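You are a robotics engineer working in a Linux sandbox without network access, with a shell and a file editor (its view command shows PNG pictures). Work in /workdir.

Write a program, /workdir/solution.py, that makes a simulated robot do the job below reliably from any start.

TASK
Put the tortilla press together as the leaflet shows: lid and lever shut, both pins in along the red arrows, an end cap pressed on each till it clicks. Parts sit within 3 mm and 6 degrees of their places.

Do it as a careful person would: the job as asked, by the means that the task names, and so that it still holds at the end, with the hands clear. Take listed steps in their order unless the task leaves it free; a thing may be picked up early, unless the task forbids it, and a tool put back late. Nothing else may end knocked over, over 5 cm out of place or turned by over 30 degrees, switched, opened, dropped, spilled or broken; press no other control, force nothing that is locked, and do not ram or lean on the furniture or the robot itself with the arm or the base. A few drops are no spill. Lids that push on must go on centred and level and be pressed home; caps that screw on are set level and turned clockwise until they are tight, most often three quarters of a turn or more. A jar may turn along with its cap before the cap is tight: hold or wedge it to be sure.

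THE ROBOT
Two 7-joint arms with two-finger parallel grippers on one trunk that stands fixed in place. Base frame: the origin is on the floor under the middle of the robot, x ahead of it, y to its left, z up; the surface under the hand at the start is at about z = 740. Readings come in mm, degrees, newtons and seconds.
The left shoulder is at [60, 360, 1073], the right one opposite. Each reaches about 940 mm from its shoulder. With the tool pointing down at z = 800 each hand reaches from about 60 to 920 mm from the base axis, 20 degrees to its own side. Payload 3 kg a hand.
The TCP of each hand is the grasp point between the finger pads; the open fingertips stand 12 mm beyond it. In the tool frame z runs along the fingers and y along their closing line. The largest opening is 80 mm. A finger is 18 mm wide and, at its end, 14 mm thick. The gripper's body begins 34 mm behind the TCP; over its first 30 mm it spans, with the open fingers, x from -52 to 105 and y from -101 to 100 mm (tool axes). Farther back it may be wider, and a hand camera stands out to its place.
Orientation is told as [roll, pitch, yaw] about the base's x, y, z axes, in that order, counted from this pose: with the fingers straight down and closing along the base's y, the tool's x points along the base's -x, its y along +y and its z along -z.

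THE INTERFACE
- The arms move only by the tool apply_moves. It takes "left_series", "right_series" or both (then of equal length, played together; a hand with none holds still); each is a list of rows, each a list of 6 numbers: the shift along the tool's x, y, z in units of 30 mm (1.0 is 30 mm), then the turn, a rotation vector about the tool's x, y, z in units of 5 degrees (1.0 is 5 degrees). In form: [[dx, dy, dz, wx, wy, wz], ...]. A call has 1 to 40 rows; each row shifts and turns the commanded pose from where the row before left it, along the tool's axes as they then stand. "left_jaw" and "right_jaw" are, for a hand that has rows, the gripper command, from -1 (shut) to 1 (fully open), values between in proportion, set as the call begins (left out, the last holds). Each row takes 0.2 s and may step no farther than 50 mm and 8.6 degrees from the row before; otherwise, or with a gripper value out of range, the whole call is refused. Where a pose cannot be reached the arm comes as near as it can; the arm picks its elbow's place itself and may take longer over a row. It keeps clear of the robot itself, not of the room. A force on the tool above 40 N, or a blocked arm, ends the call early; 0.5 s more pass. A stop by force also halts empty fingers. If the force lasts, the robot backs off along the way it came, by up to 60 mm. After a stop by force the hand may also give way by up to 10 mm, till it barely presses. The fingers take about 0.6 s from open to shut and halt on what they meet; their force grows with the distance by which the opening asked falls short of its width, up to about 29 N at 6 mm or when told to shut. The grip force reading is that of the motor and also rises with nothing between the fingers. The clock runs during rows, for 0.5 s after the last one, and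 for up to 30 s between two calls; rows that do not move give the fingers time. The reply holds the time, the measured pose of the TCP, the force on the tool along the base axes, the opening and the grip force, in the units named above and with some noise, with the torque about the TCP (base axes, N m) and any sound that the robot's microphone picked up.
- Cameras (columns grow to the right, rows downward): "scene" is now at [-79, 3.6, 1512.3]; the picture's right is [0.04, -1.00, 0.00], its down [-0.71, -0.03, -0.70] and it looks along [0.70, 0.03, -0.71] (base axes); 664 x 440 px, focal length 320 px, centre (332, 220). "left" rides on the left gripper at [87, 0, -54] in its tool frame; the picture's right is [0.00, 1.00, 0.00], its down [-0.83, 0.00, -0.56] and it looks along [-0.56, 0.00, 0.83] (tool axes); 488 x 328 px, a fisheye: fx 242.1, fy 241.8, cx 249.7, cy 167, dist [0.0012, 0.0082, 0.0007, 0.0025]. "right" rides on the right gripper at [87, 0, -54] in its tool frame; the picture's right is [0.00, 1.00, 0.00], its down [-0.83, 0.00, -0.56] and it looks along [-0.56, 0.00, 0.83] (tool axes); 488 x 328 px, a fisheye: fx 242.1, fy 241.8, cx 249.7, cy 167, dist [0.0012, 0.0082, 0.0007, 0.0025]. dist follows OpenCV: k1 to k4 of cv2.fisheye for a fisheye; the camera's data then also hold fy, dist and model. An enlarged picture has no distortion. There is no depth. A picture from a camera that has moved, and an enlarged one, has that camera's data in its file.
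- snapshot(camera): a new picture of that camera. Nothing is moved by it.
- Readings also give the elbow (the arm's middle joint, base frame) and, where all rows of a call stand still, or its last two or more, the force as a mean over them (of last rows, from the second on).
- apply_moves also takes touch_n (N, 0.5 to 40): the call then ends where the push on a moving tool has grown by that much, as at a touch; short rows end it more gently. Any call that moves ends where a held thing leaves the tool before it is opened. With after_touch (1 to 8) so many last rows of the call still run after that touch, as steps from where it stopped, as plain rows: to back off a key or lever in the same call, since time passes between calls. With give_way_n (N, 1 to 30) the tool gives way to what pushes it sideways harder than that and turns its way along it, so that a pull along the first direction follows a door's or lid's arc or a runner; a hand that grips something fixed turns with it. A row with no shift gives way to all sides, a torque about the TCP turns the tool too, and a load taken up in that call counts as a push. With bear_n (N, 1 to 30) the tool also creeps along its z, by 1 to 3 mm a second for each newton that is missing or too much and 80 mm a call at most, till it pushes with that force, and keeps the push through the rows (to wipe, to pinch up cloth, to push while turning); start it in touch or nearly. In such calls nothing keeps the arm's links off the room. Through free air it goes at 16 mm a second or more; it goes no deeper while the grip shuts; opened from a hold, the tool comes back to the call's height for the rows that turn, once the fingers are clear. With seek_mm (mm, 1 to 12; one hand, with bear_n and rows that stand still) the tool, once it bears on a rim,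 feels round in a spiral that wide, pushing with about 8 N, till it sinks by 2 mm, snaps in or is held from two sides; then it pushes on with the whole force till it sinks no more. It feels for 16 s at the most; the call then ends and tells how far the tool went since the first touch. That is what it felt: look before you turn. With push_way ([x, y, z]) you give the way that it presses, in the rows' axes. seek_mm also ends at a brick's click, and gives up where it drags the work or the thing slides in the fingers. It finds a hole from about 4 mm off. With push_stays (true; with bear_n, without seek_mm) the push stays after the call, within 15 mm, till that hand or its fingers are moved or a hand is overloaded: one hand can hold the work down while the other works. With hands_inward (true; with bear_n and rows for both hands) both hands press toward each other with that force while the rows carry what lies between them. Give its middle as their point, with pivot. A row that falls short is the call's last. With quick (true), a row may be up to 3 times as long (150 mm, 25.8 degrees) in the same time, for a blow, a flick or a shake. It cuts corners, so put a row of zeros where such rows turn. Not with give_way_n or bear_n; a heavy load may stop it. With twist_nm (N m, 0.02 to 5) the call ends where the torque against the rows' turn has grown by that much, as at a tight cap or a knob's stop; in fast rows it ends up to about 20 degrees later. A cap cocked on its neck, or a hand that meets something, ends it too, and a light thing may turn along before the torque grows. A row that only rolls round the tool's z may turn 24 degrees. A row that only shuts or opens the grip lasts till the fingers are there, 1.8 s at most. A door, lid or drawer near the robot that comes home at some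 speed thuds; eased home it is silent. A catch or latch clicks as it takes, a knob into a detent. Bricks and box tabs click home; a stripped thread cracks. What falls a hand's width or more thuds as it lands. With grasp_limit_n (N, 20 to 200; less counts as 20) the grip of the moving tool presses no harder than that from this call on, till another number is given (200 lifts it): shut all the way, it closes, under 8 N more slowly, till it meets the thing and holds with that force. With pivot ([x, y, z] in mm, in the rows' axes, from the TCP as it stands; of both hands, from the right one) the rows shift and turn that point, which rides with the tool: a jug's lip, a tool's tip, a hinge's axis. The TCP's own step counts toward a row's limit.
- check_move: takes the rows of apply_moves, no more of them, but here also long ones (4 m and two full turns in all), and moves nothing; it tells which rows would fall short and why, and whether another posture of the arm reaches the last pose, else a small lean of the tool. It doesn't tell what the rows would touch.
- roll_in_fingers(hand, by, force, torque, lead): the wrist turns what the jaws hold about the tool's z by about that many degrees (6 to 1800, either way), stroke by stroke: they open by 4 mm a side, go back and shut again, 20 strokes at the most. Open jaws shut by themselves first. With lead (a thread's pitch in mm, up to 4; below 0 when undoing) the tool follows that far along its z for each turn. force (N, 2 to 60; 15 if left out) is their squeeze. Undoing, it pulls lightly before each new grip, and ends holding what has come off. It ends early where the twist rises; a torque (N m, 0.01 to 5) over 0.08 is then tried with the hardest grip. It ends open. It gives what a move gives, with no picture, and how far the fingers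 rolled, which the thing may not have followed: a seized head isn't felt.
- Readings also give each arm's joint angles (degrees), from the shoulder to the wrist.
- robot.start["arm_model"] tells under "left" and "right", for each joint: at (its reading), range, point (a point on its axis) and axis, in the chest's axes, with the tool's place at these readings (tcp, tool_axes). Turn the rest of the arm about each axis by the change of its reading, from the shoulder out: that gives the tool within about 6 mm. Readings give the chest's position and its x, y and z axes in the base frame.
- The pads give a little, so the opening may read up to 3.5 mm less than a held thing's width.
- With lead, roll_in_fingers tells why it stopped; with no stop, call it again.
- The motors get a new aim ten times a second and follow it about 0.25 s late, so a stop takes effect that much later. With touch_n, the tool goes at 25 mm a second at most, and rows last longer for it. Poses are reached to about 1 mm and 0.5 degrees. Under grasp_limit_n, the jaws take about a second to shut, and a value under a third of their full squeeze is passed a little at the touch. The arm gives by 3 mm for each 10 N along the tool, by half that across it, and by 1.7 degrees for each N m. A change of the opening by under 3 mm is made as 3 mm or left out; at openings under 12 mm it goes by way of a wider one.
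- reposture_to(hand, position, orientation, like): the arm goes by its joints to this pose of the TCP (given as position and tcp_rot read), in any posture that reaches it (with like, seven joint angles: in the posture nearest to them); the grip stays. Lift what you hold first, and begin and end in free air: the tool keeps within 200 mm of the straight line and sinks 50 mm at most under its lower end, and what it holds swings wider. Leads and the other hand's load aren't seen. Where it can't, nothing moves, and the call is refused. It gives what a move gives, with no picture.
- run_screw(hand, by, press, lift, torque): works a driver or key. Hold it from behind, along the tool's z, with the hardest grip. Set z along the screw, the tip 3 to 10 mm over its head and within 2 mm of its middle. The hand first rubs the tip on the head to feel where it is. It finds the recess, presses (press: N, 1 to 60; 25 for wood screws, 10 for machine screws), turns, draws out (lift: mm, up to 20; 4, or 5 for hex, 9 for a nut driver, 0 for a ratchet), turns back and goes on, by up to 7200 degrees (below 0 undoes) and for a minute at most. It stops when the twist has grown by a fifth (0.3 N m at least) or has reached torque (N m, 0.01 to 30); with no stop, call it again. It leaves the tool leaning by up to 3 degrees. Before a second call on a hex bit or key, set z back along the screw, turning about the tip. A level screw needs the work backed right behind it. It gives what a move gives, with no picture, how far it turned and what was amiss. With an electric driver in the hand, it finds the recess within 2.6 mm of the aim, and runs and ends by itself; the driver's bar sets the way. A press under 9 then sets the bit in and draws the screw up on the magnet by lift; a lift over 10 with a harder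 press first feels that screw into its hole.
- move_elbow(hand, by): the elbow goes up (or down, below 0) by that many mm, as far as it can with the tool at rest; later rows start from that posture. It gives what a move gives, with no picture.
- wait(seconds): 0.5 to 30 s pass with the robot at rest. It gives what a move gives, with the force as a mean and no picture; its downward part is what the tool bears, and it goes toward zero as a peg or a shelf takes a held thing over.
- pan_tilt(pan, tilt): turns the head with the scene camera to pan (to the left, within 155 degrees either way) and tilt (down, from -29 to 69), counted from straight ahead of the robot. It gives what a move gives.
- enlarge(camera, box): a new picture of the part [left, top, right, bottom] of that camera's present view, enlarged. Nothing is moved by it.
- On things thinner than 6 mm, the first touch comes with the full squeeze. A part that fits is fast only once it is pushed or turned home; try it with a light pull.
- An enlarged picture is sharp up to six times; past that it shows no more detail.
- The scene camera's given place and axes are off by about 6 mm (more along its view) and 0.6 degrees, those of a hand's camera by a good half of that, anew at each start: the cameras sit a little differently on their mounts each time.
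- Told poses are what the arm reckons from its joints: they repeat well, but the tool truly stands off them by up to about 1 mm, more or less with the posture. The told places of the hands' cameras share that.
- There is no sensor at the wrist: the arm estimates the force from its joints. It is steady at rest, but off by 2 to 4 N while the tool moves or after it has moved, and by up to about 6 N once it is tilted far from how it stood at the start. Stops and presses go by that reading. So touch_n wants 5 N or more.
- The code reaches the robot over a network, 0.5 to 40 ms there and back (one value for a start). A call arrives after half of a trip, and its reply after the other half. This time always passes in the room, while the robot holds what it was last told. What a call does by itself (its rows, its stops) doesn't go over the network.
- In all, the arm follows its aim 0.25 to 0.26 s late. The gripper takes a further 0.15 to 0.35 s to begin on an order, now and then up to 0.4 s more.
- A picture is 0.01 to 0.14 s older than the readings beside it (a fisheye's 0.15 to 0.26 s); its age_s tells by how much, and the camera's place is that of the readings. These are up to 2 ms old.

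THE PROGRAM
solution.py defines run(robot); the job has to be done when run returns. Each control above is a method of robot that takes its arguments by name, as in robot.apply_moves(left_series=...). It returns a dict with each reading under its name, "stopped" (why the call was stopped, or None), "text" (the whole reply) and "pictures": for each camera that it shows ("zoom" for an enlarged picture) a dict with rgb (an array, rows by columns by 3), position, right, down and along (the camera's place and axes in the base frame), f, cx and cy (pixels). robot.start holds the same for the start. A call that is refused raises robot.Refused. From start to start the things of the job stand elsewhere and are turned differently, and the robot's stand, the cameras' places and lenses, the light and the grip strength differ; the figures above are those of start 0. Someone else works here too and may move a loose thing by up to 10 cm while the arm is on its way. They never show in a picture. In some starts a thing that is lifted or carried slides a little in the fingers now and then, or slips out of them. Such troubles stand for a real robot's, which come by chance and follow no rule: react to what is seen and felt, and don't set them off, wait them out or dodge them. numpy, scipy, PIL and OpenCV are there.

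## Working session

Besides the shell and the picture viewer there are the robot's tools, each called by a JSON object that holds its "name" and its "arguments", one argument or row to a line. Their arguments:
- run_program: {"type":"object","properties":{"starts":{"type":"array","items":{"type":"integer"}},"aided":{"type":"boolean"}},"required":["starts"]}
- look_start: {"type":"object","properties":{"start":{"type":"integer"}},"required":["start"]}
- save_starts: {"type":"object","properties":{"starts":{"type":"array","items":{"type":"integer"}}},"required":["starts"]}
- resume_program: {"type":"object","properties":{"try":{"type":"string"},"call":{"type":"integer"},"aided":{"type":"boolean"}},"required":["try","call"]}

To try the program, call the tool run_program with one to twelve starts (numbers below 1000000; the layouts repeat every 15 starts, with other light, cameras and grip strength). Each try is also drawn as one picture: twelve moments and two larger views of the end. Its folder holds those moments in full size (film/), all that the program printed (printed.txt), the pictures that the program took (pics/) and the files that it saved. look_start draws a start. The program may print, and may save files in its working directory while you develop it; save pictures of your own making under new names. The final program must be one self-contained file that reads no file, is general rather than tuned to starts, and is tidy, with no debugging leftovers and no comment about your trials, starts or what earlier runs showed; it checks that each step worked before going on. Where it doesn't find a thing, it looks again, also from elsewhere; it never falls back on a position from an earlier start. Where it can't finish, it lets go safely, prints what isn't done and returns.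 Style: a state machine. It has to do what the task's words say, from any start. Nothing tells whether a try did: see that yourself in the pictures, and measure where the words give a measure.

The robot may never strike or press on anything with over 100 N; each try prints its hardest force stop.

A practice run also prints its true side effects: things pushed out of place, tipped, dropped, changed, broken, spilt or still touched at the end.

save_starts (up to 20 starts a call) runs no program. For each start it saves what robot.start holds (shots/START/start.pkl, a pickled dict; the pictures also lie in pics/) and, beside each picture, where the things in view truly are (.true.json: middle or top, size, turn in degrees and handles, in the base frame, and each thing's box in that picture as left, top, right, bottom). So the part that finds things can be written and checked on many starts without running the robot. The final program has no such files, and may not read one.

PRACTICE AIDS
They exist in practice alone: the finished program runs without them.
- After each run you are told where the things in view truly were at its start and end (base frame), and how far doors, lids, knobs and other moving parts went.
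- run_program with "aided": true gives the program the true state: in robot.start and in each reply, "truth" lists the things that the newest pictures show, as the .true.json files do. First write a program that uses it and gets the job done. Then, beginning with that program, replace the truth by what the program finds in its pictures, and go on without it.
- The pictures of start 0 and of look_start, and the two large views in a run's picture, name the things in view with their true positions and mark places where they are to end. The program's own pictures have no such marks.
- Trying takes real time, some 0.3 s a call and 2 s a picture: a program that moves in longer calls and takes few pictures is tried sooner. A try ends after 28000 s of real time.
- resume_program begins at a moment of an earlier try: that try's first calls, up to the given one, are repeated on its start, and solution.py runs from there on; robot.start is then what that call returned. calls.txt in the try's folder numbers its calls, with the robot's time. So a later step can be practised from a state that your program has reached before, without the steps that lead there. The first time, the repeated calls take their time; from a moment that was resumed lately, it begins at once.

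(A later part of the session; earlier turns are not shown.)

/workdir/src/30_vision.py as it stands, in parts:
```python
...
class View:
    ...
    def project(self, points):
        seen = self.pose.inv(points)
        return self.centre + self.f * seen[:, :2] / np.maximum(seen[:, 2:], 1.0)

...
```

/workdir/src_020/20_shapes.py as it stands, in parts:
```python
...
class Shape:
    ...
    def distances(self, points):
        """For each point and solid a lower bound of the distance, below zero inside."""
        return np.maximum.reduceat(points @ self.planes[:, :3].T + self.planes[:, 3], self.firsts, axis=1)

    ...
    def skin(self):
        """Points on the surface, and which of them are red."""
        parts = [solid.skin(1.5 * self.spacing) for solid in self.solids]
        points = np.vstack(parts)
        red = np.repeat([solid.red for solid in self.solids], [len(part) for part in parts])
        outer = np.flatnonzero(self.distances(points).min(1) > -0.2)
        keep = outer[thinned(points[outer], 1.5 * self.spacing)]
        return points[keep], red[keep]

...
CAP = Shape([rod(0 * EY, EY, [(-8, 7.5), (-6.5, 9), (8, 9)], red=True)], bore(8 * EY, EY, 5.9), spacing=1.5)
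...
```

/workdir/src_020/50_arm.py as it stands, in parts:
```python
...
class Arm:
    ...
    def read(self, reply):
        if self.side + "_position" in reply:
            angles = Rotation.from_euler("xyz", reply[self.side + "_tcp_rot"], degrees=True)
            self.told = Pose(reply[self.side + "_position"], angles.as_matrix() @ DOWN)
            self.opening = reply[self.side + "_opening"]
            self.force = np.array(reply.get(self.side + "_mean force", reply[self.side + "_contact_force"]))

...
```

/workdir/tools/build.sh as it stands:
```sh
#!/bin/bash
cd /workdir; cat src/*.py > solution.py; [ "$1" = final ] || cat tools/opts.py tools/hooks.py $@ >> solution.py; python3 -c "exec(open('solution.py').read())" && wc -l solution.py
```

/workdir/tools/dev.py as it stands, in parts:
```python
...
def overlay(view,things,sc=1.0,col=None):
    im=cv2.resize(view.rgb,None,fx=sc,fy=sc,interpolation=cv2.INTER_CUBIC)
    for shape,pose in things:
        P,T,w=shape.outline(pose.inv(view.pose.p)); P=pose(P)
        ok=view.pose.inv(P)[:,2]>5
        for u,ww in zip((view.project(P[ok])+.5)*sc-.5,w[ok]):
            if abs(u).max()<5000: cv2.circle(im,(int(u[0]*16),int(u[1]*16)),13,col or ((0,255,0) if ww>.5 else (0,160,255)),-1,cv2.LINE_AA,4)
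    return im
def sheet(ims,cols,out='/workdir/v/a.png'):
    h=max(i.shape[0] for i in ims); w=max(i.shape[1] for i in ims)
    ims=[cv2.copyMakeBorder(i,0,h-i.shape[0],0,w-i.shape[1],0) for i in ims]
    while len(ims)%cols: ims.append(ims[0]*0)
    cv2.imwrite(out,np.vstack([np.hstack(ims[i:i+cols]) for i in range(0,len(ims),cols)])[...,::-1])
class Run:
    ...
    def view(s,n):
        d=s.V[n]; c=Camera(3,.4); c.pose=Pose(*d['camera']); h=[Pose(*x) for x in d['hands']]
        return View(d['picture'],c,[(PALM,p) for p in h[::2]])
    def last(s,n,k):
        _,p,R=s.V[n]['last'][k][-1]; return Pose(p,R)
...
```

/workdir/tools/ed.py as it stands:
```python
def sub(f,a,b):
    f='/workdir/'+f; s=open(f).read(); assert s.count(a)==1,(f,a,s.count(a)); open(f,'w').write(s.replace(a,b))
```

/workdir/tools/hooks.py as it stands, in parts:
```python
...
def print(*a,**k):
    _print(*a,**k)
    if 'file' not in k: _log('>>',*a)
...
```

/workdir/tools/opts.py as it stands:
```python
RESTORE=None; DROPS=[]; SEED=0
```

```bash
cd /workdir; ls runs/023_start22 runs/023_start25; for s in 22 25; do tail -n 12 runs/023_start$s/log.txt | cut -c1-200; cat runs/023_start$s/printed.txt | tail; tail -n 4 runs/023_start$s/calls.txt | cut -c1-300; done; df -h /workdir | tail -1; du -sh runs; free -m; du -sh runs/023_start2[2-5] runs/023_start22/*
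```

```text
runs/023_start22:
calls.txt
film
film.png
log.txt
pics
printed.txt
solution.py
states

runs/023_start25:
calls.txt
film
film.png
log.txt
pics
printed.txt
solution.py
states
  916   both (array([538.9, 169.7, 809.2]), array([-0.19, 15.58,  5.51]), 17.2) (array([526. ,  80.8, 806.8]), array([ -7.6 , -21.86,  -0.44]), 0.0)
  921   both (array([538.6, 169.7, 809. ]), array([0.29, 4.02, 5.67]), 17.2) (array([526. ,  80.3, 807. ]), array([-2.27, -5.48, -1.67]), 0.0)
  925   jaws left 26 26.2
  934 CHECK done 5 call 448
  942   travel left (524.1, 118.7, 903.8 | -180.0, 0.0, -154.1) e [-0.2  0.4 -0.8]
  947   travel left (527.7, 141.5, 903.8 | 180.0, 0.0, 135.9) e [-0.4 -0.   0.1]
  949    fit v[74, 75] BASE 0.75 1630mm d(0.2,0.0) LID 0.76 1188mm d(0.0,0.0) PIN 0.64 84mm d(0.2,0.0) CAP 0.76 91mm d(0.6,0.0) LEVER 0.58 806mm d(0.4,1.1) PIN 0.75 132mm d(0.1,0.0) CAP 0.85 160mm d(1
  949    fit v[74, 75] BASE 0.76 1631mm d(0.3,0.0) LID 0.77 1186mm d(0.1,0.1) PIN 0.63 82mm d(0.2,0.0) CAP 0.74 91mm d(0.2,0.0) LEVER 0.57 808mm d(0.3,0.1) PIN 0.74 133mm d(0.2,0.0) CAP 0.86 160mm d(0
  949   press (631.4, 113.3, 739.4 | 0.1, -0.0, -99.1) truth-est [-1.4 -0.5  0.6] (0.1, 0.1, 28.2 | -0.0, 0.0, 0.1) (0.0, -100.1, 61.1 | -0.1, 0.0, -0.9)
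  949   seated cap of the lever True (-33.5, -100.3, 61.2 | 0.0, -0.0, -89.6) [1.  0.2 0.4]
  949 PLAN done 6 call 455
  949 CENTRE done 6 call 455
452 686.1 s enlarge
453 689.3 s apply_moves
454 690.3 s wait
455 690.3 s enlarge
  945   both (array([595. , 116.4, 811.3]), array([-0.06, 17.54,  0.95]), 17.1) (array([582.9,  26.3, 807.4]), array([ -5.68, -16.64,  -0.49]), 0.0)
  950   both (array([594.7, 116.4, 810.8]), array([-0.58,  4.88,  0.9 ]), 17.1) (array([581.9,  26.2, 807.7]), array([-0.48, -3.67, -0.01]), 0.0)
  954   jaws left 26 26.0
  963 CHECK done 5 call 459
  969   travel left (579.6, 65.4, 904.9 | -180.0, 0.0, -154.3) e [-0.2 -0.  -0.4]
  974   travel left (583.3, 88.1, 904.9 | 180.0, 0.0, 135.7) e [-0.  -0.7 -0.4]
  976    fit v[75, 76] BASE 0.73 1591mm d(0.5,0.2) LID 0.79 1193mm d(0.6,0.4) PIN 0.59 85mm d(0.1,0.0) CAP 0.67 91mm d(0.9,0.0) LEVER 0.60 808mm d(0.5,0.1) PIN 0.74 132mm d(0.2,0.0) CAP 0.85 160mm d(0
  976    fit v[75, 76] BASE 0.76 1641mm d(0.5,0.0) LID 0.79 1191mm d(0.3,0.0) PIN 0.60 85mm d(0.5,0.2) CAP 0.72 91mm d(0.7,0.2) LEVER 0.60 800mm d(0.5,0.0) PIN 0.72 132mm d(0.4,0.2) CAP 0.86 159mm d(0
  976   press (686.8, 59.7, 740.3 | 0.0, -0.0, -99.2) truth-est [-0.8  0.1 -0.3] (-0.4, 0.3, 27.9 | -0.0, -0.0, 0.3) (-0.2, -100.0, 60.9 | -0.1, -0.0, -0.2)
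  976   seated cap of the lever True (-33.5, -100.5, 60.8 | 0.2, -0.0, -89.7) [1.  0.2 0.3]
  976 PLAN done 6 call 466
  976 CENTRE done 6 call 466
463 713.4 s enlarge
464 716.8 s apply_moves
465 717.8 s wait
466 717.8 s enlarge
/dev/vda        252G  9.2G   72G  12% /
7.7G	runs
               total        used        free      shared  buff/cache   available
Mem:            3984         375        2788          13        1049        3609
Swap:              0           0           0
389M	runs/023_start22
506M	runs/023_start23
473M	runs/023_start24
388M	runs/023_start25
```

```bash
cd /workdir && dmesg 2>/dev/null | tail -n 8 | cut -c1-250; cat /sys/fs/cgroup/memory.events 2>/dev/null; du -sh runs/023_start23/*; for s in 22 23 24 25 26 28 29 30; do echo $s $(stat -c '%w %y' runs/023_start$s/log.txt | cut -c12-19,47-56) $(tail -n1 runs/023_start$s/log.txt | cut -c1-200); done; python3 -c "
import pickle;V=pickle.load(open('runs/023_start23/views.pkl','rb'));print([v['picture']['rgb'].shape for v in V][:12])"; ls -laS runs/023_start23/states | head -4
```

```text
12K	runs/023_start23/calls.txt
2.5M	runs/023_start23/film
1.4M	runs/023_start23/film.png
40K	runs/023_start23/log.txt
29M	runs/023_start23/pics
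4.0K	runs/023_start23/printed.txt
104K	runs/023_start23/solution.py
404M	runs/023_start23/states
4.2M	runs/023_start23/views
66M	runs/023_start23/views.pkl
22 03:08:21 03:24:10. 949 CENTRE done 6 call 455
23 03:08:22 03:25:29. 1027 END calls 512 {'apply_moves': (332, 785), 'wait': (84, 93), 'snapshot': (2, 2), 'enlarge': (94, 116)}
24 03:08:19 03:25:25. 1026 END calls 510 {'apply_moves': (332, 784), 'wait': (83, 98), 'snapshot': (2, 2), 'enlarge': (93, 108)}
25 03:08:19 03:24:35. 976 CENTRE done 6 call 466
26 03:07:27 03:25:01. 1053 END calls 475 {'apply_moves': (307, 821), 'wait': (78, 95), 'snapshot': (2, 2), 'enlarge': (88, 106)}
28 03:07:27 03:26:24. 1137 END calls 504 {'apply_moves': (328, 897), 'wait': (82, 98), 'snapshot': (2, 3), 'enlarge': (92, 111)}
29 03:07:27 03:25:59. 1112 END calls 496 {'apply_moves': (312, 855), 'wait': (83, 100), 'snapshot': (3, 3), 'enlarge': (98, 111)}
30 03:07:21 03:29:23. 1321 END calls 608 {'apply_moves': (390, 1039), 'wait': (97, 111), 'snapshot': (4, 4), 'enlarge': (117, 130)}
[(440, 664, 3), (749, 1776, 3), (488, 488, 3), (488, 488, 3), (488, 488, 3), (488, 488, 3), (488, 488, 3), (488, 488, 3), (488, 488, 3), (488, 488, 3), (488, 488, 3), (488, 488, 3)]
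total 413216
-rw-r--r-- 1 agent agent 15293212 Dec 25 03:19 314_fetch.pkl
-rw-r--r-- 1 agent agent 15293212 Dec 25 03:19 314_plan.pkl
-rw-r--r-- 1 agent agent 15284772 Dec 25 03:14 186_push_pin.pkl
```

```bash
cd /workdir && python3 - <<'E'
import sys; sys.path.insert(0,'tools')
from ed import sub
sub('src/20_shapes.py','''        outer = np.flatnonzero(self.distances(points).min(1) > -0.2)
''','''        depths = [self.distances(batch).min(1) for batch in np.array_split(points, 1 + len(points) // 500)]
        outer = np.flatnonzero(np.concatenate(depths) > -0.2)
''')
E
time python3 exp/mem.py | tail -n 3; cat tools/lg.sh; rm -rf runs/02[0-2]*/states; grep -n -B24 -A3 ">> Setback" runs/023_start29/log.txt | cut -c1-170
```

```text
press5 180 124
skin6 180 132
press6 180 124
#!/bin/bash
# lg.sh RUN START pattern before after
grep -v "  jaws\|'stopped'" runs/$(printf %03d $1)_start$2/log.txt | grep -B${4:-25} -A${5:-3} -- "$3" | cut -c1-${W:-165} | sed 's/^ *[0-9]* //; s/  */ /g'
276-  649    fit v[49, 50] LEVER 0.61 1127mm d(7.9,3.5)
277-  649    fit v[49, 50] LEVER 0.59 1175mm d(4.4,0.3)
278-  649    fit v[49, 50] LEVER 0.59 1179mm d(3.3,0.3)
279-  649    fit v[49, 50] LEVER 0.60 1136mm d(8.4,1.4)
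280-  649    fit v[49, 50] LEVER 0.60 1126mm d(1.1,2.6)
281-  649    fit v[49, 50] LEVER 0.57 1116mm d(4.5,4.6)
282-  649    fit v[49, 50] LEVER 0.60 1162mm d(2.5,3.8)
283-  649    fit v[49, 50] LEVER 0.58 1160mm d(7.9,5.0)
284-  649    fit v[49, 50] LEVER 0.55 1162mm d(4.9,3.3)
285-  649    fit v[49, 50] LEVER 0.78 1210mm d(0.0,0.0)
286-  649    fit v[49, 50] LEVER 0.64 1211mm d(4.1,5.5)
287-  649    fit v[49, 50] LEVER 0.72 1209mm d(8.2,6.4)
288-  649    fit v[49, 50] LEVER 0.69 1147mm d(3.9,6.2)
289-  649    fit v[49, 50] LEVER 0.69 1160mm d(4.9,7.2)
290-  649    fit v[50] LEVER 0.78 616mm d(0.1,0.1)
291-  649   at lever (680.0, -144.9, 755.0 | 0.2, 2.2, -151.7) truth-est [ 0.6 -1.3 -0.3]
292-  652   jaws right 28 28.0
293-  657   travel right (702.6, -194.8, 852.1 | 177.8, 0.2, 118.3) e [-0.6  0.5  1.2]
294-  659    fit v[49, 50, 51] LEVER 0.58 1734mm d(0.5,0.4)
295-  659    fit v[49, 50, 51] LEVER 0.48 1734mm d(4.1,3.3)
296-  659    fit v[49, 50, 51] LEVER 0.55 1732mm d(5.0,3.4)
297-  659    fit v[49, 50, 51] LEVER 0.53 1732mm d(5.8,3.8)
298-  659    fit v[49, 50, 51] LEVER 0.49 1734mm d(5.1,2.5)
299-  659    fit v[51] LEVER 0.12 525mm d(0.3,0.3)
300:  659 >> Setback: the lever is not where it was seen.
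301-  659 RECOVER done 3 call 285
302-  659 SURVEY done 3 call 285
303-  673 CALIBRATE done 3 call 294
real	0m5.847s
user	0m8.144s
sys	0m0.222s
```

```bash
cd /workdir && tools/build.sh && cat > tools/sum.sh <<'E'
#!/bin/bash
cd /workdir; for d in runs/$(printf %03d $1)_start*; do echo "${d#runs/} $(grep -o 'MB [0-9]*' $d/log.txt | tail -n1) $(tail -n1 $d/log.txt | cut -c1-24) $(grep -c touch $d/log.txt) touches"; done
E
chmod +x tools/sum.sh
```

```text
2139 solution.py
```

{"name": "run_program", "arguments": {
  "starts": [31,32,33,34,35,36,37,38,39,40,41,42],
  "aided": true
}}

```text
start 31: the program ran to its end; ended at 797 s after 514 calls; force stops 0; side effects: none; picture: runs/024_start31/film.png
truly, at the start (base frame, mm): press base middle [695.0, 24.0, 776.0], turned 93.0 degrees; press lid middle [830.0, 322.0, 753.0], turned 38.0 degrees; press lever middle [839.0, -282.0, 762.0], turned 115.0 degrees; hinge pin middle [740.0, -150.0, 770.0], turned -3.0 degrees; hinge pin middle [809.0, -154.0, 770.0], turned -3.0 degrees; end cap middle [649.0, 369.0, 769.0], turned 159.0 degrees; end cap middle [627.0, 313.0, 769.0], turned 159.0 degrees; lever rest middle [743.0, -269.0, 751.0], turned -98.0 degrees; pin rest middle [774.0, -155.0, 755.0], turned -93.0 degrees; cap rest middle [639.0, 341.0, 751.0], turned -111.0 degrees
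truly, at the end (base frame, mm): press base middle [664.0, 43.0, 776.0], turned -109.0 degrees; press lid middle [679.0, 38.0, 781.0], turned -109.0 degrees; press lever middle [666.0, 44.0, 808.0], turned -109.0 degrees; hinge pin middle [758.0, 11.0, 782.0], turned -19.0 degrees; hinge pin middle [571.0, 76.0, 800.0], turned -19.0 degrees; end cap middle [582.0, 107.0, 800.0], turned 161.0 degrees; end cap middle [769.0, 42.0, 782.0], turned 161.0 degrees; cap rest middle [639.0, 341.0, 751.0], turned -111.0 degrees
Setback: the lever had to be laid down elsewhere first.
The lid lies 0.1 mm and the lever 0.5 mm off the middle.
The press is put together.

start 32: the program ran to its end; ended at 736 s after 471 calls; force stops 0; side effects: none; picture: runs/024_start32/film.png
truly, at the start (base frame, mm): press base middle [727.0, 147.0, 776.0], turned 0.0 degrees; press lid middle [764.0, 426.0, 753.0], turned 88.0 degrees; press lever middle [678.0, -259.0, 760.0], turned 104.0 degrees; hinge pin middle [610.0, -33.0, 770.0], turned -2.0 degrees; hinge pin middle [680.0, -35.0, 770.0], turned -2.0 degrees; end cap middle [596.0, 389.0, 769.0], turned 164.0 degrees; end cap middle [579.0, 332.0, 769.0], turned 164.0 degrees; cap rest middle [588.0, 360.0, 751.0], turned -106.0 degrees; lever rest middle [663.0, -199.0, 751.0], turned -109.0 degrees; pin rest middle [644.0, -36.0, 755.0], turned -92.0 degrees
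truly, at the end (base frame, mm): press base middle [685.0, 117.0, 776.0], turned -109.0 degrees; press lid middle [700.0, 113.0, 781.0], turned -109.0 degrees; press lever middle [686.0, 117.0, 808.0], turned -109.0 degrees; hinge pin middle [591.0, 148.0, 800.0], turned -19.0 degrees; hinge pin middle [779.0, 86.0, 782.0], turned -19.0 degrees; end cap middle [602.0, 180.0, 800.0], turned -19.0 degrees; end cap middle [790.0, 117.0, 782.0], turned 161.0 degrees; cap rest middle [587.0, 361.0, 751.0], turned -106.0 degrees; yellow tin middle [650.0, -730.0, 749.0], turned -84.0 degrees
The lid lies 0.7 mm and the lever 0.2 mm off the middle.
The press is put together.

start 33: the program ran to its end; ended at 825 s after 516 calls; force stops 0; side effects: none; picture: runs/024_start33/film.png
truly, at the start (base frame, mm): press base middle [784.0, 144.0, 776.0], turned -97.0 degrees; press lid middle [809.0, 424.0, 753.0], turned 158.0 degrees; press lever middle [801.0, -328.0, 755.0], turned -37.0 degrees; hinge pin middle [720.0, -69.0, 770.0], turned 2.0 degrees; hinge pin middle [790.0, -66.0, 770.0], turned 2.0 degrees; end cap middle [570.0, 332.0, 769.0], turned 173.0 degrees; end cap middle [562.0, 272.0, 769.0], turned 173.0 degrees; cap rest middle [567.0, 302.0, 751.0], turned -97.0 degrees; pin rest middle [754.0, -70.0, 755.0], turned -88.0 degrees; lever rest middle [830.0, -312.0, 751.0], turned -113.0 degrees
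truly, at the end (base frame, mm): press base middle [629.0, 132.0, 776.0], turned -109.0 degrees; press lid middle [643.0, 127.0, 781.0], turned -109.0 degrees; press lever middle [630.0, 131.0, 808.0], turned -109.0 degrees; hinge pin middle [723.0, 101.0, 782.0], turned -19.0 degrees; hinge pin middle [535.0, 165.0, 800.0], turned -19.0 degrees; end cap middle [546.0, 196.0, 800.0], turned 161.0 degrees; end cap middle [733.0, 132.0, 782.0], turned 161.0 degrees; cap rest middle [567.0, 302.0, 751.0], turned -97.0 degrees
The lid lies 0.6 mm and the lever 0.8 mm off the middle.
The press is put together.

start 34: the program ran to its end; ended at 794 s after 521 calls; force stops 0; side effects: none; picture: runs/024_start34/film.png
truly, at the start (base frame, mm): press base middle [741.0, 70.0, 776.0], turned -94.0 degrees; press lid middle [734.0, 292.0, 753.0], turned -175.0 degrees; press lever middle [654.0, -312.0, 756.0], turned -117.0 degrees; hinge pin middle [701.0, -109.0, 770.0], turned -17.0 degrees; hinge pin middle [768.0, -129.0, 770.0], turned -17.0 degrees; end cap middle [569.0, 359.0, 769.0], turned -173.0 degrees; end cap middle [577.0, 299.0, 769.0], turned -173.0 degrees; cap rest middle [574.0, 329.0, 751.0], turned -82.0 degrees; lever rest middle [710.0, -238.0, 751.0], turned -87.0 degrees; pin rest middle [733.0, -121.0, 755.0], turned -107.0 degrees
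truly, at the end (base frame, mm): press base middle [664.0, 79.0, 776.0], turned -110.0 degrees; press lid middle [679.0, 74.0, 781.0], turned -110.0 degrees; press lever middle [666.0, 79.0, 808.0], turned -110.0 degrees; hinge pin middle [757.0, 46.0, 782.0], turned -20.0 degrees; hinge pin middle [571.0, 113.0, 800.0], turned -20.0 degrees; end cap middle [583.0, 144.0, 800.0], turned 160.0 degrees; end cap middle [769.0, 77.0, 782.0], turned 160.0 degrees; cap rest middle [573.0, 329.0, 751.0], turned -82.0 degrees
Setback: the lever slipped out of the right hand.
The lid lies 0.4 mm and the lever 0.1 mm off the middle.
The press is put together.

start 35: the program ran to its end; ended at 779 s after 505 calls; force stops 0; side effects: none; picture: runs/024_start35/film.png
truly, at the start (base frame, mm): press base middle [697.0, 47.0, 776.0], turned 86.0 degrees; press lid middle [787.0, 282.0, 753.0], turned 50.0 degrees; press lever middle [830.0, -179.0, 758.0], turned 9.0 degrees; hinge pin middle [653.0, -136.0, 770.0], turned 19.0 degrees; hinge pin middle [720.0, -114.0, 770.0], turned 19.0 degrees; end cap middle [580.0, 319.0, 769.0], turned -179.0 degrees; end cap middle [581.0, 259.0, 769.0], turned -179.0 degrees; cap rest middle [581.0, 289.0, 751.0], turned -89.0 degrees; pin rest middle [687.0, -128.0, 755.0], turned -71.0 degrees; lever rest middle [757.0, -310.0, 751.0], turned -72.0 degrees
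truly, at the end (base frame, mm): press base middle [666.0, 61.0, 776.0], turned -99.0 degrees; press lid middle [681.0, 57.0, 781.0], turned -99.0 degrees; press lever middle [667.0, 61.0, 808.0], turned -99.0 degrees; hinge pin middle [568.0, 77.0, 800.0], turned 171.0 degrees; hinge pin middle [764.0, 45.0, 782.0], turned -9.0 degrees; end cap middle [573.0, 109.0, 800.0], turned 171.0 degrees; end cap middle [769.0, 78.0, 782.0], turned 171.0 degrees; cap rest middle [581.0, 289.0, 751.0], turned -89.0 degrees
Setback: the lid slipped out of the left hand.
The lid lies 1.2 mm and the lever 0.1 mm off the middle.
The press is put together.

start 36: the program ran to its end; ended at 829 s after 546 calls; force stops 0; side effects: none; picture: runs/024_start36/film.png
truly, at the start (base frame, mm): press base middle [808.0, 80.0, 776.0], turned -44.0 degrees; press lid middle [881.0, 397.0, 753.0], turned 71.0 degrees; press lever middle [795.0, -360.0, 756.0], turned -55.0 degrees; hinge pin middle [740.0, -129.0, 770.0], turned 6.0 degrees; hinge pin middle [810.0, -122.0, 770.0], turned 6.0 degrees; end cap middle [685.0, 375.0, 769.0], turned 163.0 degrees; end cap middle [668.0, 317.0, 769.0], turned 163.0 degrees; cap rest middle [677.0, 346.0, 751.0], turned -107.0 degrees; lever rest middle [827.0, -270.0, 751.0], turned -105.0 degrees; pin rest middle [775.0, -128.0, 755.0], turned -84.0 degrees
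truly, at the end (base frame, mm): press base middle [720.0, 97.0, 776.0], turned -110.0 degrees; press lid middle [735.0, 92.0, 781.0], turned -109.0 degrees; press lever middle [722.0, 97.0, 808.0], turned -109.0 degrees; hinge pin middle [814.0, 64.0, 782.0], turned -20.0 degrees; hinge pin middle [627.0, 131.0, 800.0], turned -20.0 degrees; end cap middle [638.0, 162.0, 800.0], turned 160.0 degrees; end cap middle [825.0, 95.0, 782.0], turned 160.0 degrees; cap rest middle [677.0, 346.0, 751.0], turned -107.0 degrees
The lid lies 0.6 mm and the lever 0.3 mm off the middle.
The press is put together.

start 37: the program ran to its end; ended at 1118 s after 717 calls; force stops 0; side effects: none; picture: runs/024_start37/film.png
truly, at the start (base frame, mm): press base middle [691.0, 64.0, 776.0], turned 90.0 degrees; press lid middle [787.0, 381.0, 753.0], turned -63.0 degrees; press lever middle [569.0, -358.0, 756.0], turned 26.0 degrees; hinge pin middle [660.0, -152.0, 770.0], turned 27.0 degrees; hinge pin middle [722.0, -119.0, 770.0], turned 27.0 degrees; end cap middle [610.0, 379.0, 769.0], turned 178.0 degrees; end cap middle [608.0, 319.0, 769.0], turned 178.0 degrees; cap rest middle [610.0, 349.0, 751.0], turned -92.0 degrees; pin rest middle [691.0, -138.0, 755.0], turned -62.0 degrees; lever rest middle [661.0, -312.0, 751.0], turned -112.0 degrees
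truly, at the end (base frame, mm): press base middle [647.0, 97.0, 776.0], turned -99.0 degrees; press lid middle [663.0, 95.0, 781.0], turned -99.0 degrees; press lever middle [649.0, 97.0, 808.0], turned -99.0 degrees; hinge pin middle [550.0, 111.0, 800.0], turned -9.0 degrees; hinge pin middle [746.0, 82.0, 782.0], turned -9.0 degrees; end cap middle [751.0, 115.0, 782.0], turned 171.0 degrees; end cap middle [555.0, 144.0, 800.0], turned 171.0 degrees; cap rest middle [610.0, 349.0, 751.0], turned -92.0 degrees; lever rest middle [661.0, -312.0, 751.0], turned -112.0 degrees
Setback: the cap does not go onto the pin.
Setback: the cap does not go onto the pin.
Setback: the cap has to be taken anew.
Setback: the lever slipped out of the right hand.
Setback: the cap does not go onto the pin.
The lid lies 0.2 mm and the lever 0.3 mm off the middle.
The press is put together.

start 38: the program ran to its end; ended at 768 s after 506 calls; force stops 0; side effects: none; picture: runs/024_start38/film.png
truly, at the start (base frame, mm): press base middle [708.0, 105.0, 776.0], turned -88.0 degrees; press lid middle [817.0, 413.0, 753.0], turned 65.0 degrees; press lever middle [824.0, -191.0, 756.0], turned 172.0 degrees; hinge pin middle [675.0, -180.0, 770.0], turned 32.0 degrees; hinge pin middle [734.0, -142.0, 770.0], turned 32.0 degrees; end cap middle [612.0, 296.0, 769.0], turned -175.0 degrees; end cap middle [617.0, 237.0, 769.0], turned -175.0 degrees; cap rest middle [615.0, 267.0, 751.0], turned -85.0 degrees; pin rest middle [705.0, -163.0, 755.0], turned -58.0 degrees; lever rest middle [733.0, -305.0, 751.0], turned -102.0 degrees
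truly, at the end (base frame, mm): press base middle [646.0, 95.0, 776.0], turned -99.0 degrees; press lid middle [662.0, 93.0, 781.0], turned -100.0 degrees; press lever middle [648.0, 95.0, 808.0], turned -99.0 degrees; hinge pin middle [549.0, 112.0, 800.0], turned -9.0 degrees; hinge pin middle [744.0, 80.0, 782.0], turned -9.0 degrees; end cap middle [554.0, 144.0, 800.0], turned -9.0 degrees; end cap middle [749.0, 112.0, 782.0], turned 171.0 degrees; cap rest middle [614.0, 267.0, 751.0], turned -84.0 degrees; lever rest middle [733.0, -305.0, 751.0], turned -102.0 degrees
Setback: the lever had to be laid down elsewhere first.
The lid lies 0.5 mm and the lever 0.1 mm off the middle.
The press is put together.

start 39: the program ran to its end; ended at 738 s after 479 calls; force stops 0; side effects: none; picture: runs/024_start39/film.png
truly, at the start (base frame, mm): press base middle [696.0, 95.0, 776.0], turned -59.0 degrees; press lid middle [772.0, 374.0, 753.0], turned 137.0 degrees; press lever middle [874.0, -268.0, 762.0], turned 13.0 degrees; hinge pin middle [668.0, -92.0, 770.0], turned -6.0 degrees; hinge pin middle [737.0, -99.0, 770.0], turned -6.0 degrees; end cap middle [591.0, 343.0, 769.0], turned 176.0 degrees; end cap middle [587.0, 283.0, 769.0], turned 176.0 degrees; cap rest middle [590.0, 313.0, 751.0], turned -94.0 degrees; pin rest middle [702.0, -98.0, 755.0], turned -96.0 degrees; lever rest middle [809.0, -276.0, 751.0], turned -57.0 degrees
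truly, at the end (base frame, mm): press base middle [667.0, 99.0, 776.0], turned -108.0 degrees; press lid middle [681.0, 94.0, 781.0], turned -109.0 degrees; press lever middle [668.0, 99.0, 808.0], turned -108.0 degrees; hinge pin middle [761.0, 68.0, 782.0], turned -18.0 degrees; hinge pin middle [573.0, 131.0, 800.0], turned -18.0 degrees; end cap middle [583.0, 162.0, 800.0], turned 162.0 degrees; end cap middle [771.0, 99.0, 782.0], turned 162.0 degrees; cap rest middle [590.0, 313.0, 751.0], turned -94.0 degrees
The lid lies 0.2 mm and the lever 0.3 mm off the middle.
The press is put together.

start 40: the program ran to its end; ended at 713 s after 474 calls; force stops 0; side effects: none; picture: runs/024_start40/film.png
truly, at the start (base frame, mm): press base middle [727.0, 59.0, 776.0], turned 88.0 degrees; press lid middle [811.0, 302.0, 753.0], turned -87.0 degrees; press lever middle [712.0, -250.0, 762.0], turned -82.0 degrees; hinge pin middle [654.0, -121.0, 770.0], turned 9.0 degrees; hinge pin middle [723.0, -110.0, 770.0], turned 9.0 degrees; end cap middle [651.0, 333.0, 769.0], turned 161.0 degrees; end cap middle [631.0, 277.0, 769.0], turned 161.0 degrees; cap rest middle [642.0, 305.0, 751.0], turned -109.0 degrees; lever rest middle [718.0, -280.0, 751.0], turned -64.0 degrees; pin rest middle [689.0, -118.0, 755.0], turned -81.0 degrees
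truly, at the end (base frame, mm): press base middle [665.0, 79.0, 776.0], turned -110.0 degrees; press lid middle [680.0, 75.0, 781.0], turned -109.0 degrees; press lever middle [666.0, 78.0, 808.0], turned -109.0 degrees; hinge pin middle [572.0, 113.0, 800.0], turned -20.0 degrees; hinge pin middle [759.0, 46.0, 782.0], turned -20.0 degrees; end cap middle [583.0, 144.0, 800.0], turned 160.0 degrees; end cap middle [770.0, 77.0, 782.0], turned -19.0 degrees; cap rest middle [642.0, 305.0, 751.0], turned -109.0 degrees; lever rest middle [718.0, -280.0, 751.0], turned -64.0 degrees
The lid lies 0.5 mm and the lever 0.9 mm off the middle.
The press is put together.

start 41: the program ran to its end; ended at 767 s after 509 calls; force stops 0; side effects: none; picture: runs/024_start41/film.png
truly, at the start (base frame, mm): press base middle [724.0, 104.0, 776.0], turned -101.0 degrees; press lid middle [791.0, 362.0, 753.0], turned 93.0 degrees; press lever middle [789.0, -313.0, 765.0], turned -13.0 degrees; hinge pin middle [712.0, -98.0, 770.0], turned -8.0 degrees; hinge pin middle [782.0, -107.0, 770.0], turned -8.0 degrees; end cap middle [589.0, 351.0, 769.0], turned -178.0 degrees; end cap middle [591.0, 291.0, 769.0], turned -178.0 degrees; cap rest middle [591.0, 321.0, 751.0], turned -88.0 degrees; pin rest middle [746.0, -105.0, 755.0], turned -98.0 degrees; lever rest middle [783.0, -265.0, 751.0], turned -64.0 degrees
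truly, at the end (base frame, mm): press base middle [646.0, 78.0, 776.0], turned -100.0 degrees; press lid middle [662.0, 75.0, 781.0], turned -99.0 degrees; press lever middle [648.0, 78.0, 808.0], turned -100.0 degrees; hinge pin middle [744.0, 62.0, 782.0], turned -10.0 degrees; hinge pin middle [549.0, 95.0, 800.0], turned -10.0 degrees; end cap middle [555.0, 128.0, 800.0], turned 170.0 degrees; end cap middle [750.0, 95.0, 782.0], turned -9.0 degrees; cap rest middle [590.0, 321.0, 751.0], turned -88.0 degrees; yellow tin middle [650.0, -780.0, 749.0], turned -84.0 degrees
The lid lies 1.2 mm and the lever 0.9 mm off the middle.
The press is put together.

start 42: the program ran to its end; ended at 852 s after 540 calls; force stops 0; side effects: none; picture: runs/024_start42/film.png
truly, at the start (base frame, mm): press base middle [699.0, 27.0, 776.0], turned 136.0 degrees; press lid middle [826.0, 324.0, 753.0], turned 122.0 degrees; press lever middle [919.0, -179.0, 756.0], turned 20.0 degrees; hinge pin middle [711.0, -190.0, 770.0], turned 1.0 degrees; hinge pin middle [781.0, -189.0, 770.0], turned 1.0 degrees; end cap middle [631.0, 291.0, 769.0], turned 176.0 degrees; end cap middle [627.0, 232.0, 769.0], turned 176.0 degrees; cap rest middle [629.0, 261.0, 751.0], turned -94.0 degrees
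truly, at the end (base frame, mm): press base middle [682.0, 59.0, 776.0], turned -100.0 degrees; press lid middle [698.0, 57.0, 781.0], turned -100.0 degrees; press lever middle [684.0, 59.0, 808.0], turned -100.0 degrees; hinge pin middle [780.0, 43.0, 782.0], turned -10.0 degrees; hinge pin middle [585.0, 77.0, 800.0], turned -10.0 degrees; end cap middle [590.0, 109.0, 800.0], turned 170.0 degrees; end cap middle [786.0, 76.0, 782.0], turned -10.0 degrees; cap rest middle [628.0, 262.0, 751.0], turned -94.0 degrees; blue salsa cup middle [369.0, 820.0, 763.0], turned 90.0 degrees
Setback: the base is not where it was seen.
Setback: the base had to be moved again.
Setback: the lever had to be laid down elsewhere first.
Setback: there is no place for the base where the hands can work.
The lid lies 0.2 mm and the lever 0.4 mm off the middle.
The press is put together.
```

```bash
cd /workdir; tools/sum.sh 24; W=150 tools/lg.sh 24 37 "does not go onto" 16 0 | grep -v "fit v"
```

```text
024_start31 MB 193  1146 END calls 514 {'ap 3 touches
024_start32 MB 190  1050 END calls 471 {'ap 1 touches
024_start33 MB 194  1109 END calls 516 {'ap 2 touches
024_start34 MB 202  1051 END calls 521 {'ap 2 touches
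024_start35 MB 202  1060 END calls 505 {'ap 3 touches
024_start36 MB 185  1156 END calls 546 {'ap 3 touches
024_start37 MB 215  1733 END calls 717 {'ap 5 touches
024_start38 MB 193  1046 END calls 506 {'ap 1 touches
024_start39 MB 189  1036 END calls 479 {'ap 0 touches
024_start40 MB 197  1031 END calls 474 {'ap 1 touches
024_start41 MB 185  1063 END calls 509 {'ap 3 touches
024_start42 MB 208  1178 END calls 540 {'ap 1 touches
 travel left (754.7, 139.8, 827.8 | 179.7, -34.9, -99.5) e [1. 0.4 0.1]
 load (0.3, 0.7, -2.1 | -13.7, 0.1, 0.2)
 ears [-1.5 -0.5 0.4]
 travel right (729.7, -1.4, 838.5 | 180.0, 25.1, -99.6) e [-0.5 0.9 1.7]
 ears [-1.3 -0.7 0.4]
 feel right (733.4, 21.4, 788.7 | 180.0, 25.1, -99.6) e [-0.1 -0.2 0.4] F [-0.01 -0.04 -0.48]
 feel right (735.0, 31.3, 788.7 | 180.0, 25.1, -99.6) e [ 0.1 -1.2 -0.1] F [-0.74 -2.95 0.04]
 feel left (754.0, 141.3, 792.7 | 179.8, -48.6, -99.7) e [-0.2 -0. -0.3] F [-0.36 -0.86 -1.76]
 load (0.4, 1.0, -1.5 | -13.7, 0.1, 0.1)
 ears [-1.7 -0.6 0.4]
 feel left (751.1, 123.1, 792.0 | 179.8, -48.6, -99.6) touch e [ 3.2 15. -0.1] F [ 0.9 1.5 -1.2]
>> Setback: the cap does not go onto the pin.
--
 ears [-1.5 -0.1 0.2]
 travel right (729.9, -0.9, 839.1 | -180.0, 25.0, -99.5) e [ 0.2 -0.4 -0.2]
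 ears [-0.6 -0.2 -0.2]
 feel right (733.4, 21.0, 788.9 | -180.0, 25.0, -99.5) e [0.3 0.9 0.6] F [-0.17 -0.96 0.09]
 feel right (735.1, 30.9, 788.9 | -180.0, 25.0, -99.5) e [-0.5 -0.4 0.1] F [ 0.88 0.41 -0.11]
 feel left (754.0, 141.0, 791.9 | 179.8, -48.8, -99.3) e [ 0. -0.2 -0.7] F [ 0.22 -0.48 -0.52]
 load (0.3, 0.8, -1.7 | -13.8, 0.1, 0.2)
 ears [-1.6 -0.3 0.1]
 load (0.4, 0.9, -1.8 | -13.8, 0.1, 0.4)
 ears [-1.7 -0. 0.2]
 feel left (751.4, 123.4, 792.7 | 180.0, -48.8, -100.0) touch e [ 2.9 15.5 -0.7] F [ 1.2 1.4 -3.7]
>> Setback: the cap does not go onto the pin.
--
 load (0.2, -1.1, -2.9 | -14.5, 0.1, -0.4)
 ears [-1.4 0.2 0.6]
 load (0.2, -0.5, -3.1 | -8.9, 0.1, -0.3)
 ears [-1.2 0.3 0.6]
 load (0.2, 0.7, -2.6 | -13.8, 0.0, -0.5)
 ears [-1. 0. 0.2]
 load (0.3, 0.7, -2.7 | -13.7, 0.0, -0.5)
 ears [-1.2 0.1 0.6]
 feel left (555.6, 154.4, 811.8 | 179.9, -48.7, -98.0) touch e [ 2.5 14. 0.3] F [ 0.5 1. -1.7]
>> Setback: the cap does not go onto the pin.
```

```bash
cd /workdir && W=150 tools/lg.sh 24 42 ">> Setback: the base\|>> Setback: there" 14 6 | cut -c1-150
```

```text
 fit v[16] BASE 0.78 1564mm d(0.2,0.0)
 fit v[16] BASE 0.61 1504mm d(1.1,0.2)
 fit v[16] BASE 0.78 1564mm d(0.0,0.0)
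 fit v[16] BASE 0.78 1564mm d(0.0,0.0)
 press (699.5, 25.9, 740.0 | 0.0, -0.0, 136.0) truth-est [-1.2 0.4 0. ]
PLAN done 0 call 57 MB 184
MOVE_BASE done 0 call 57 MB 184
 travel left (769.2, 98.2, 896.0 | -180.0, 0.0, 46.0) e [0.2 0.6 0.6]
 fit v[17] BASE 0.76 1593mm d(1.7,0.2)
 fit v[17] BASE 0.77 1593mm d(0.3,0.0)
 press (699.1, 24.5, 740.3 | 0.0, -0.0, 136.3) truth-est [-0.8 1.8 -0.3]
 feel left (768.6, 97.0, 836.2 | -180.0, 0.0, 46.3) e [ 0.6 0.2 -0.8] F [-1.04 -0.43 1.22]
 fit v[18] BASE 0.15 1479mm d(1.3,0.2)
 fit v[18] BASE 0.15 1478mm d(0.6,0.2)
>> Setback: the base is not where it was seen.
RECOVER done 0 call 64 MB 184
 feel left (768.7, 97.4, 885.6 | 179.9, 0.1, 46.2) e [-0.2 0. -0.5] F [-0.77 -1.62 -0.32]
SURVEY done 0 call 66 MB 184
CALIBRATE done 0 call 75 MB 199
RESUME done 0 call 75 MB 199
 travel right (695.6, -67.2, 959.8 | -180.0, 0.0, -155.3) e [ 2.4 -1. -2. ]
--
 press (761.8, -36.9, 739.8 | -0.0, -0.0, 140.0) truth-est [-0.5 0.2 0.2]
 feel right (816.7, 28.4, 831.8 | 180.0, 30.0, -130.0) e [-0.1 -0.6 -1. ] F [-1.55 0.09 -0.52]
 fit v[23] BASE 0.69 739mm d(0.1,0.0)
 fit v[23] BASE 0.69 739mm d(0.1,0.0)
 press (761.9, -36.8, 739.8 | -0.0, -0.0, 140.0) truth-est [-0.6 0.1 0.2]
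 feel right (820.0, 32.4, 823.1 | 180.0, 30.0, -130.0) e [-0.6 0.6 0.1] F [-1.9 -0.02 -0.63]
 feel right (826.4, 40.1, 805.8 | 180.0, 30.0, -130.0) e [-1. 0.2 -0. ] F [-1.33 -0.29 0.13]
 feel right (585.0, 77.6, 806.1 | 179.8, 29.9, -10.3) e [ 0.3 -0.5 1.2] F [-0.27 -0.51 0.66]
 travel right (621.5, 18.4, 961.0 | -180.0, 0.0, -146.0) e [-0.7 0.6 0.3]
 fit v[24] BASE 0.71 1635mm d(1.5,0.7)
 fit v[24] BASE 0.46 1632mm d(2.0,0.0)
 fit v[24] BASE 0.72 1635mm d(1.0,0.0)
 fit v[24] BASE 0.72 1635mm d(0.3,0.0)
 press (683.6, 59.5, 739.7 | -0.0, 0.1, -100.6) truth-est [-1.6 0.4 0.3]
>> Setback: the base had to be moved again.
PLAN done 0 call 105 MB 199
FETCH done 0 call 105 MB 199
 travel left (615.4, 92.1, 959.6 | 180.0, 0.0, 154.2) e [1.2 0.5 1.4]
 fit v[25] BASE 0.79 1544mm d(1.4,0.1)
 fit v[25] BASE 0.57 1595mm d(1.3,0.2)
 fit v[25] BASE 0.79 1544mm d(0.2,0.0)
--
 fit v[53, 54, 55, 56] LEVER 0.67 2412mm d(2.6,3.1)
 fit v[53, 54, 55, 56] LEVER 0.75 2416mm d(4.9,1.0)
 fit v[53, 54, 55, 56] LEVER 0.76 2414mm d(4.8,0.4)
 fit v[53, 54, 55, 56] LEVER 0.63 2414mm d(3.1,1.9)
 fit v[56] LEVER 0.68 606mm d(0.4,0.3)
 at lever (954.5, -273.8, 751.4 | -1.3, -3.8, 20.3) truth-est [-0.3 0.4 -0.2]
 feel right (870.0, -91.2, 787.0 | 146.7, 2.5, 102.7) e [ 0.5 -0.8 0. ] F [-4.76 0.51 -0.3 ]
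 feel right (880.9, -89.5, 770.3 | 146.7, 2.5, 102.7) e [-0.3 -0.1 0.3] F [-2.88 -0.84 -0.73]
 feel right (880.5, -89.5, 795.3 | 146.7, 2.5, 102.7) e [ 0.3 -1. 0.3] F [-2.78 -0.7 -3.47]
 travel right (642.6, -84.2, 822.7 | 150.6, 1.7, 172.6) e [0.2 0.6 0.6]
 feel right (642.6, -84.2, 773.7 | 150.6, 1.7, 172.6) e [0.8 0.7 0.3] F [-0.84 -0.42 0.54]
>> Setback: the lever had to be laid down elsewhere first.
PLAN done 3 call 325 MB 199
MOVE_BASE done 3 call 325 MB 199
>> Setback: there is no place for the base where the hands can work.
RECOVER done 3 call 325 MB 199
 feel right (638.7, -108.6, 877.4 | 150.5, 1.8, 172.7) e [-0.5 0.3 -0.9] F [-1.6 -2.13 -2.67]
SURVEY done 3 call 327 MB 199
CALIBRATE done 3 call 336 MB 208
RESUME done 3 call 336 MB 208
 travel left (616.4, 91.7, 959.9 | 180.0, 0.0, 154.3) e [1.2 0.4 1.8]
```

```bash
cd /workdir && W=170 tools/lg.sh 24 37 "does not go onto" 34 0 | grep "fit v.*CAP\|load\|at cap\|PUT\|FETCH" | cut -c1-120 | head -44; echo; grep -h -A60 "PUT_CAP" runs/02[34]_start*/log.txt | grep "  load" | awk -F'[(,|]' '{print int($5)}' | sort -n | uniq -c | tr '\n' ';'
```

```text
 fit v[39] CAP 0.80 136mm d(1.5,0.8)
 fit v[39] CAP 0.65 122mm d(3.7,2.2)
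 fit v[39] CAP 0.80 136mm d(0.1,0.1)
 fit v[39] CAP 0.80 136mm d(0.0,0.0)
 at cap (608.0, 318.7, 769.6 | 0.6, 0.0, 178.1) truth-est [ 0. 0.3 -0.6]
 fit v[39, 40] CAP 0.80 227mm d(0.5,0.1)
 fit v[40] CAP 0.82 91mm d(0.1,0.0)
 at cap (607.8, 319.0, 769.3 | 0.5, 0.0, 178.2) truth-est [ 0.2 0. -0.3]
 fit v[39, 40, 41] CAP 0.81 341mm d(0.2,0.4)
 fit v[41] CAP 0.84 114mm d(0.2,0.0)
 at cap (607.9, 319.2, 769.3 | 0.0, 0.0, 178.2) truth-est [ 0.1 -0.2 -0.3]
PUT_CAP done 2 call 216 MB 192
 fit v[42] CAP 0.83 115mm d(2.2,13.7)
 load (0.3, 0.7, -2.1 | -13.7, 0.1, 0.2)
 fit v[44] CAP 0.78 113mm d(0.7,0.1)
 load (0.4, 1.0, -1.5 | -13.7, 0.1, 0.1)
PUT_CAP done 2 call 259 MB 198
 fit v[48] CAP 0.83 112mm d(0.2,0.2)
 load (0.4, 0.9, -1.3 | -13.8, 0.1, -0.1)
 fit v[50] CAP 0.79 114mm d(0.4,0.3)
 load (0.3, 0.8, -1.7 | -13.8, 0.1, 0.2)
 fit v[51] CAP 0.78 113mm d(0.2,0.2)
 load (0.4, 0.9, -1.8 | -13.8, 0.1, 0.4)
 fit v[97] CAP 0.84 124mm d(0.2,0.0)
 at cap (571.8, 479.0, 749.5 | -0.5, -0.0, 89.0) truth-est [ 0.2 -0. -0.5]
PUT_CAP done 5 call 581 MB 204
 fit v[98] CAP 0.83 110mm d(3.4,14.4)
 load (0.2, -1.1, -2.8 | -14.5, -0.0, -0.6)
 fit v[100] CAP 0.78 110mm d(0.1,0.3)
 load (0.2, -1.1, -2.9 | -14.5, 0.1, -0.4)
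 fit v[101] CAP 0.76 117mm d(0.6,5.6)
 load (0.2, -0.5, -3.1 | -8.9, 0.1, -0.3)
 fit v[102] CAP 0.78 113mm d(1.3,4.9)
 load (0.2, 0.7, -2.6 | -13.8, 0.0, -0.5)
 fit v[103] CAP 0.79 113mm d(0.1,0.1)
 load (0.3, 0.7, -2.7 | -13.7, 0.0, -0.5)

      2 -14;      7 -13;      2 -12;      2 -10;      1 -9;      1 -8;      1 -7;      2 -4;      1 -3;      1 -2;     11 -1;     62 0;     23 1;      7 2;      3 3;
```

```bash
cd /workdir && cat > exp/t21.py <<'E'
exec(open('tools/dev.py').read())
import sys
r=Run(sys.argv[1]); ims=[]
for n in map(int,sys.argv[2:]):
    v=r.view(n); p=r.last(n,'CAP'); c=v.project(p.p[None])[0]; s=3.0
    for th in ([],[(CAP,p)]):
        im=overlay(v,th,s); x,y=(c*s).astype(int); im=cv2.copyMakeBorder(im,200,200,200,200,0); ims.append(im[y:y+400,x:x+400])
sheet(ims,4)
E
python3 exp/t21.py 024_start37 44 51 101 103; grep -l "load.*| -1[0-9]" runs/02[34]_start*/log.txt
```

```text
runs/024_start37/log.txt
```

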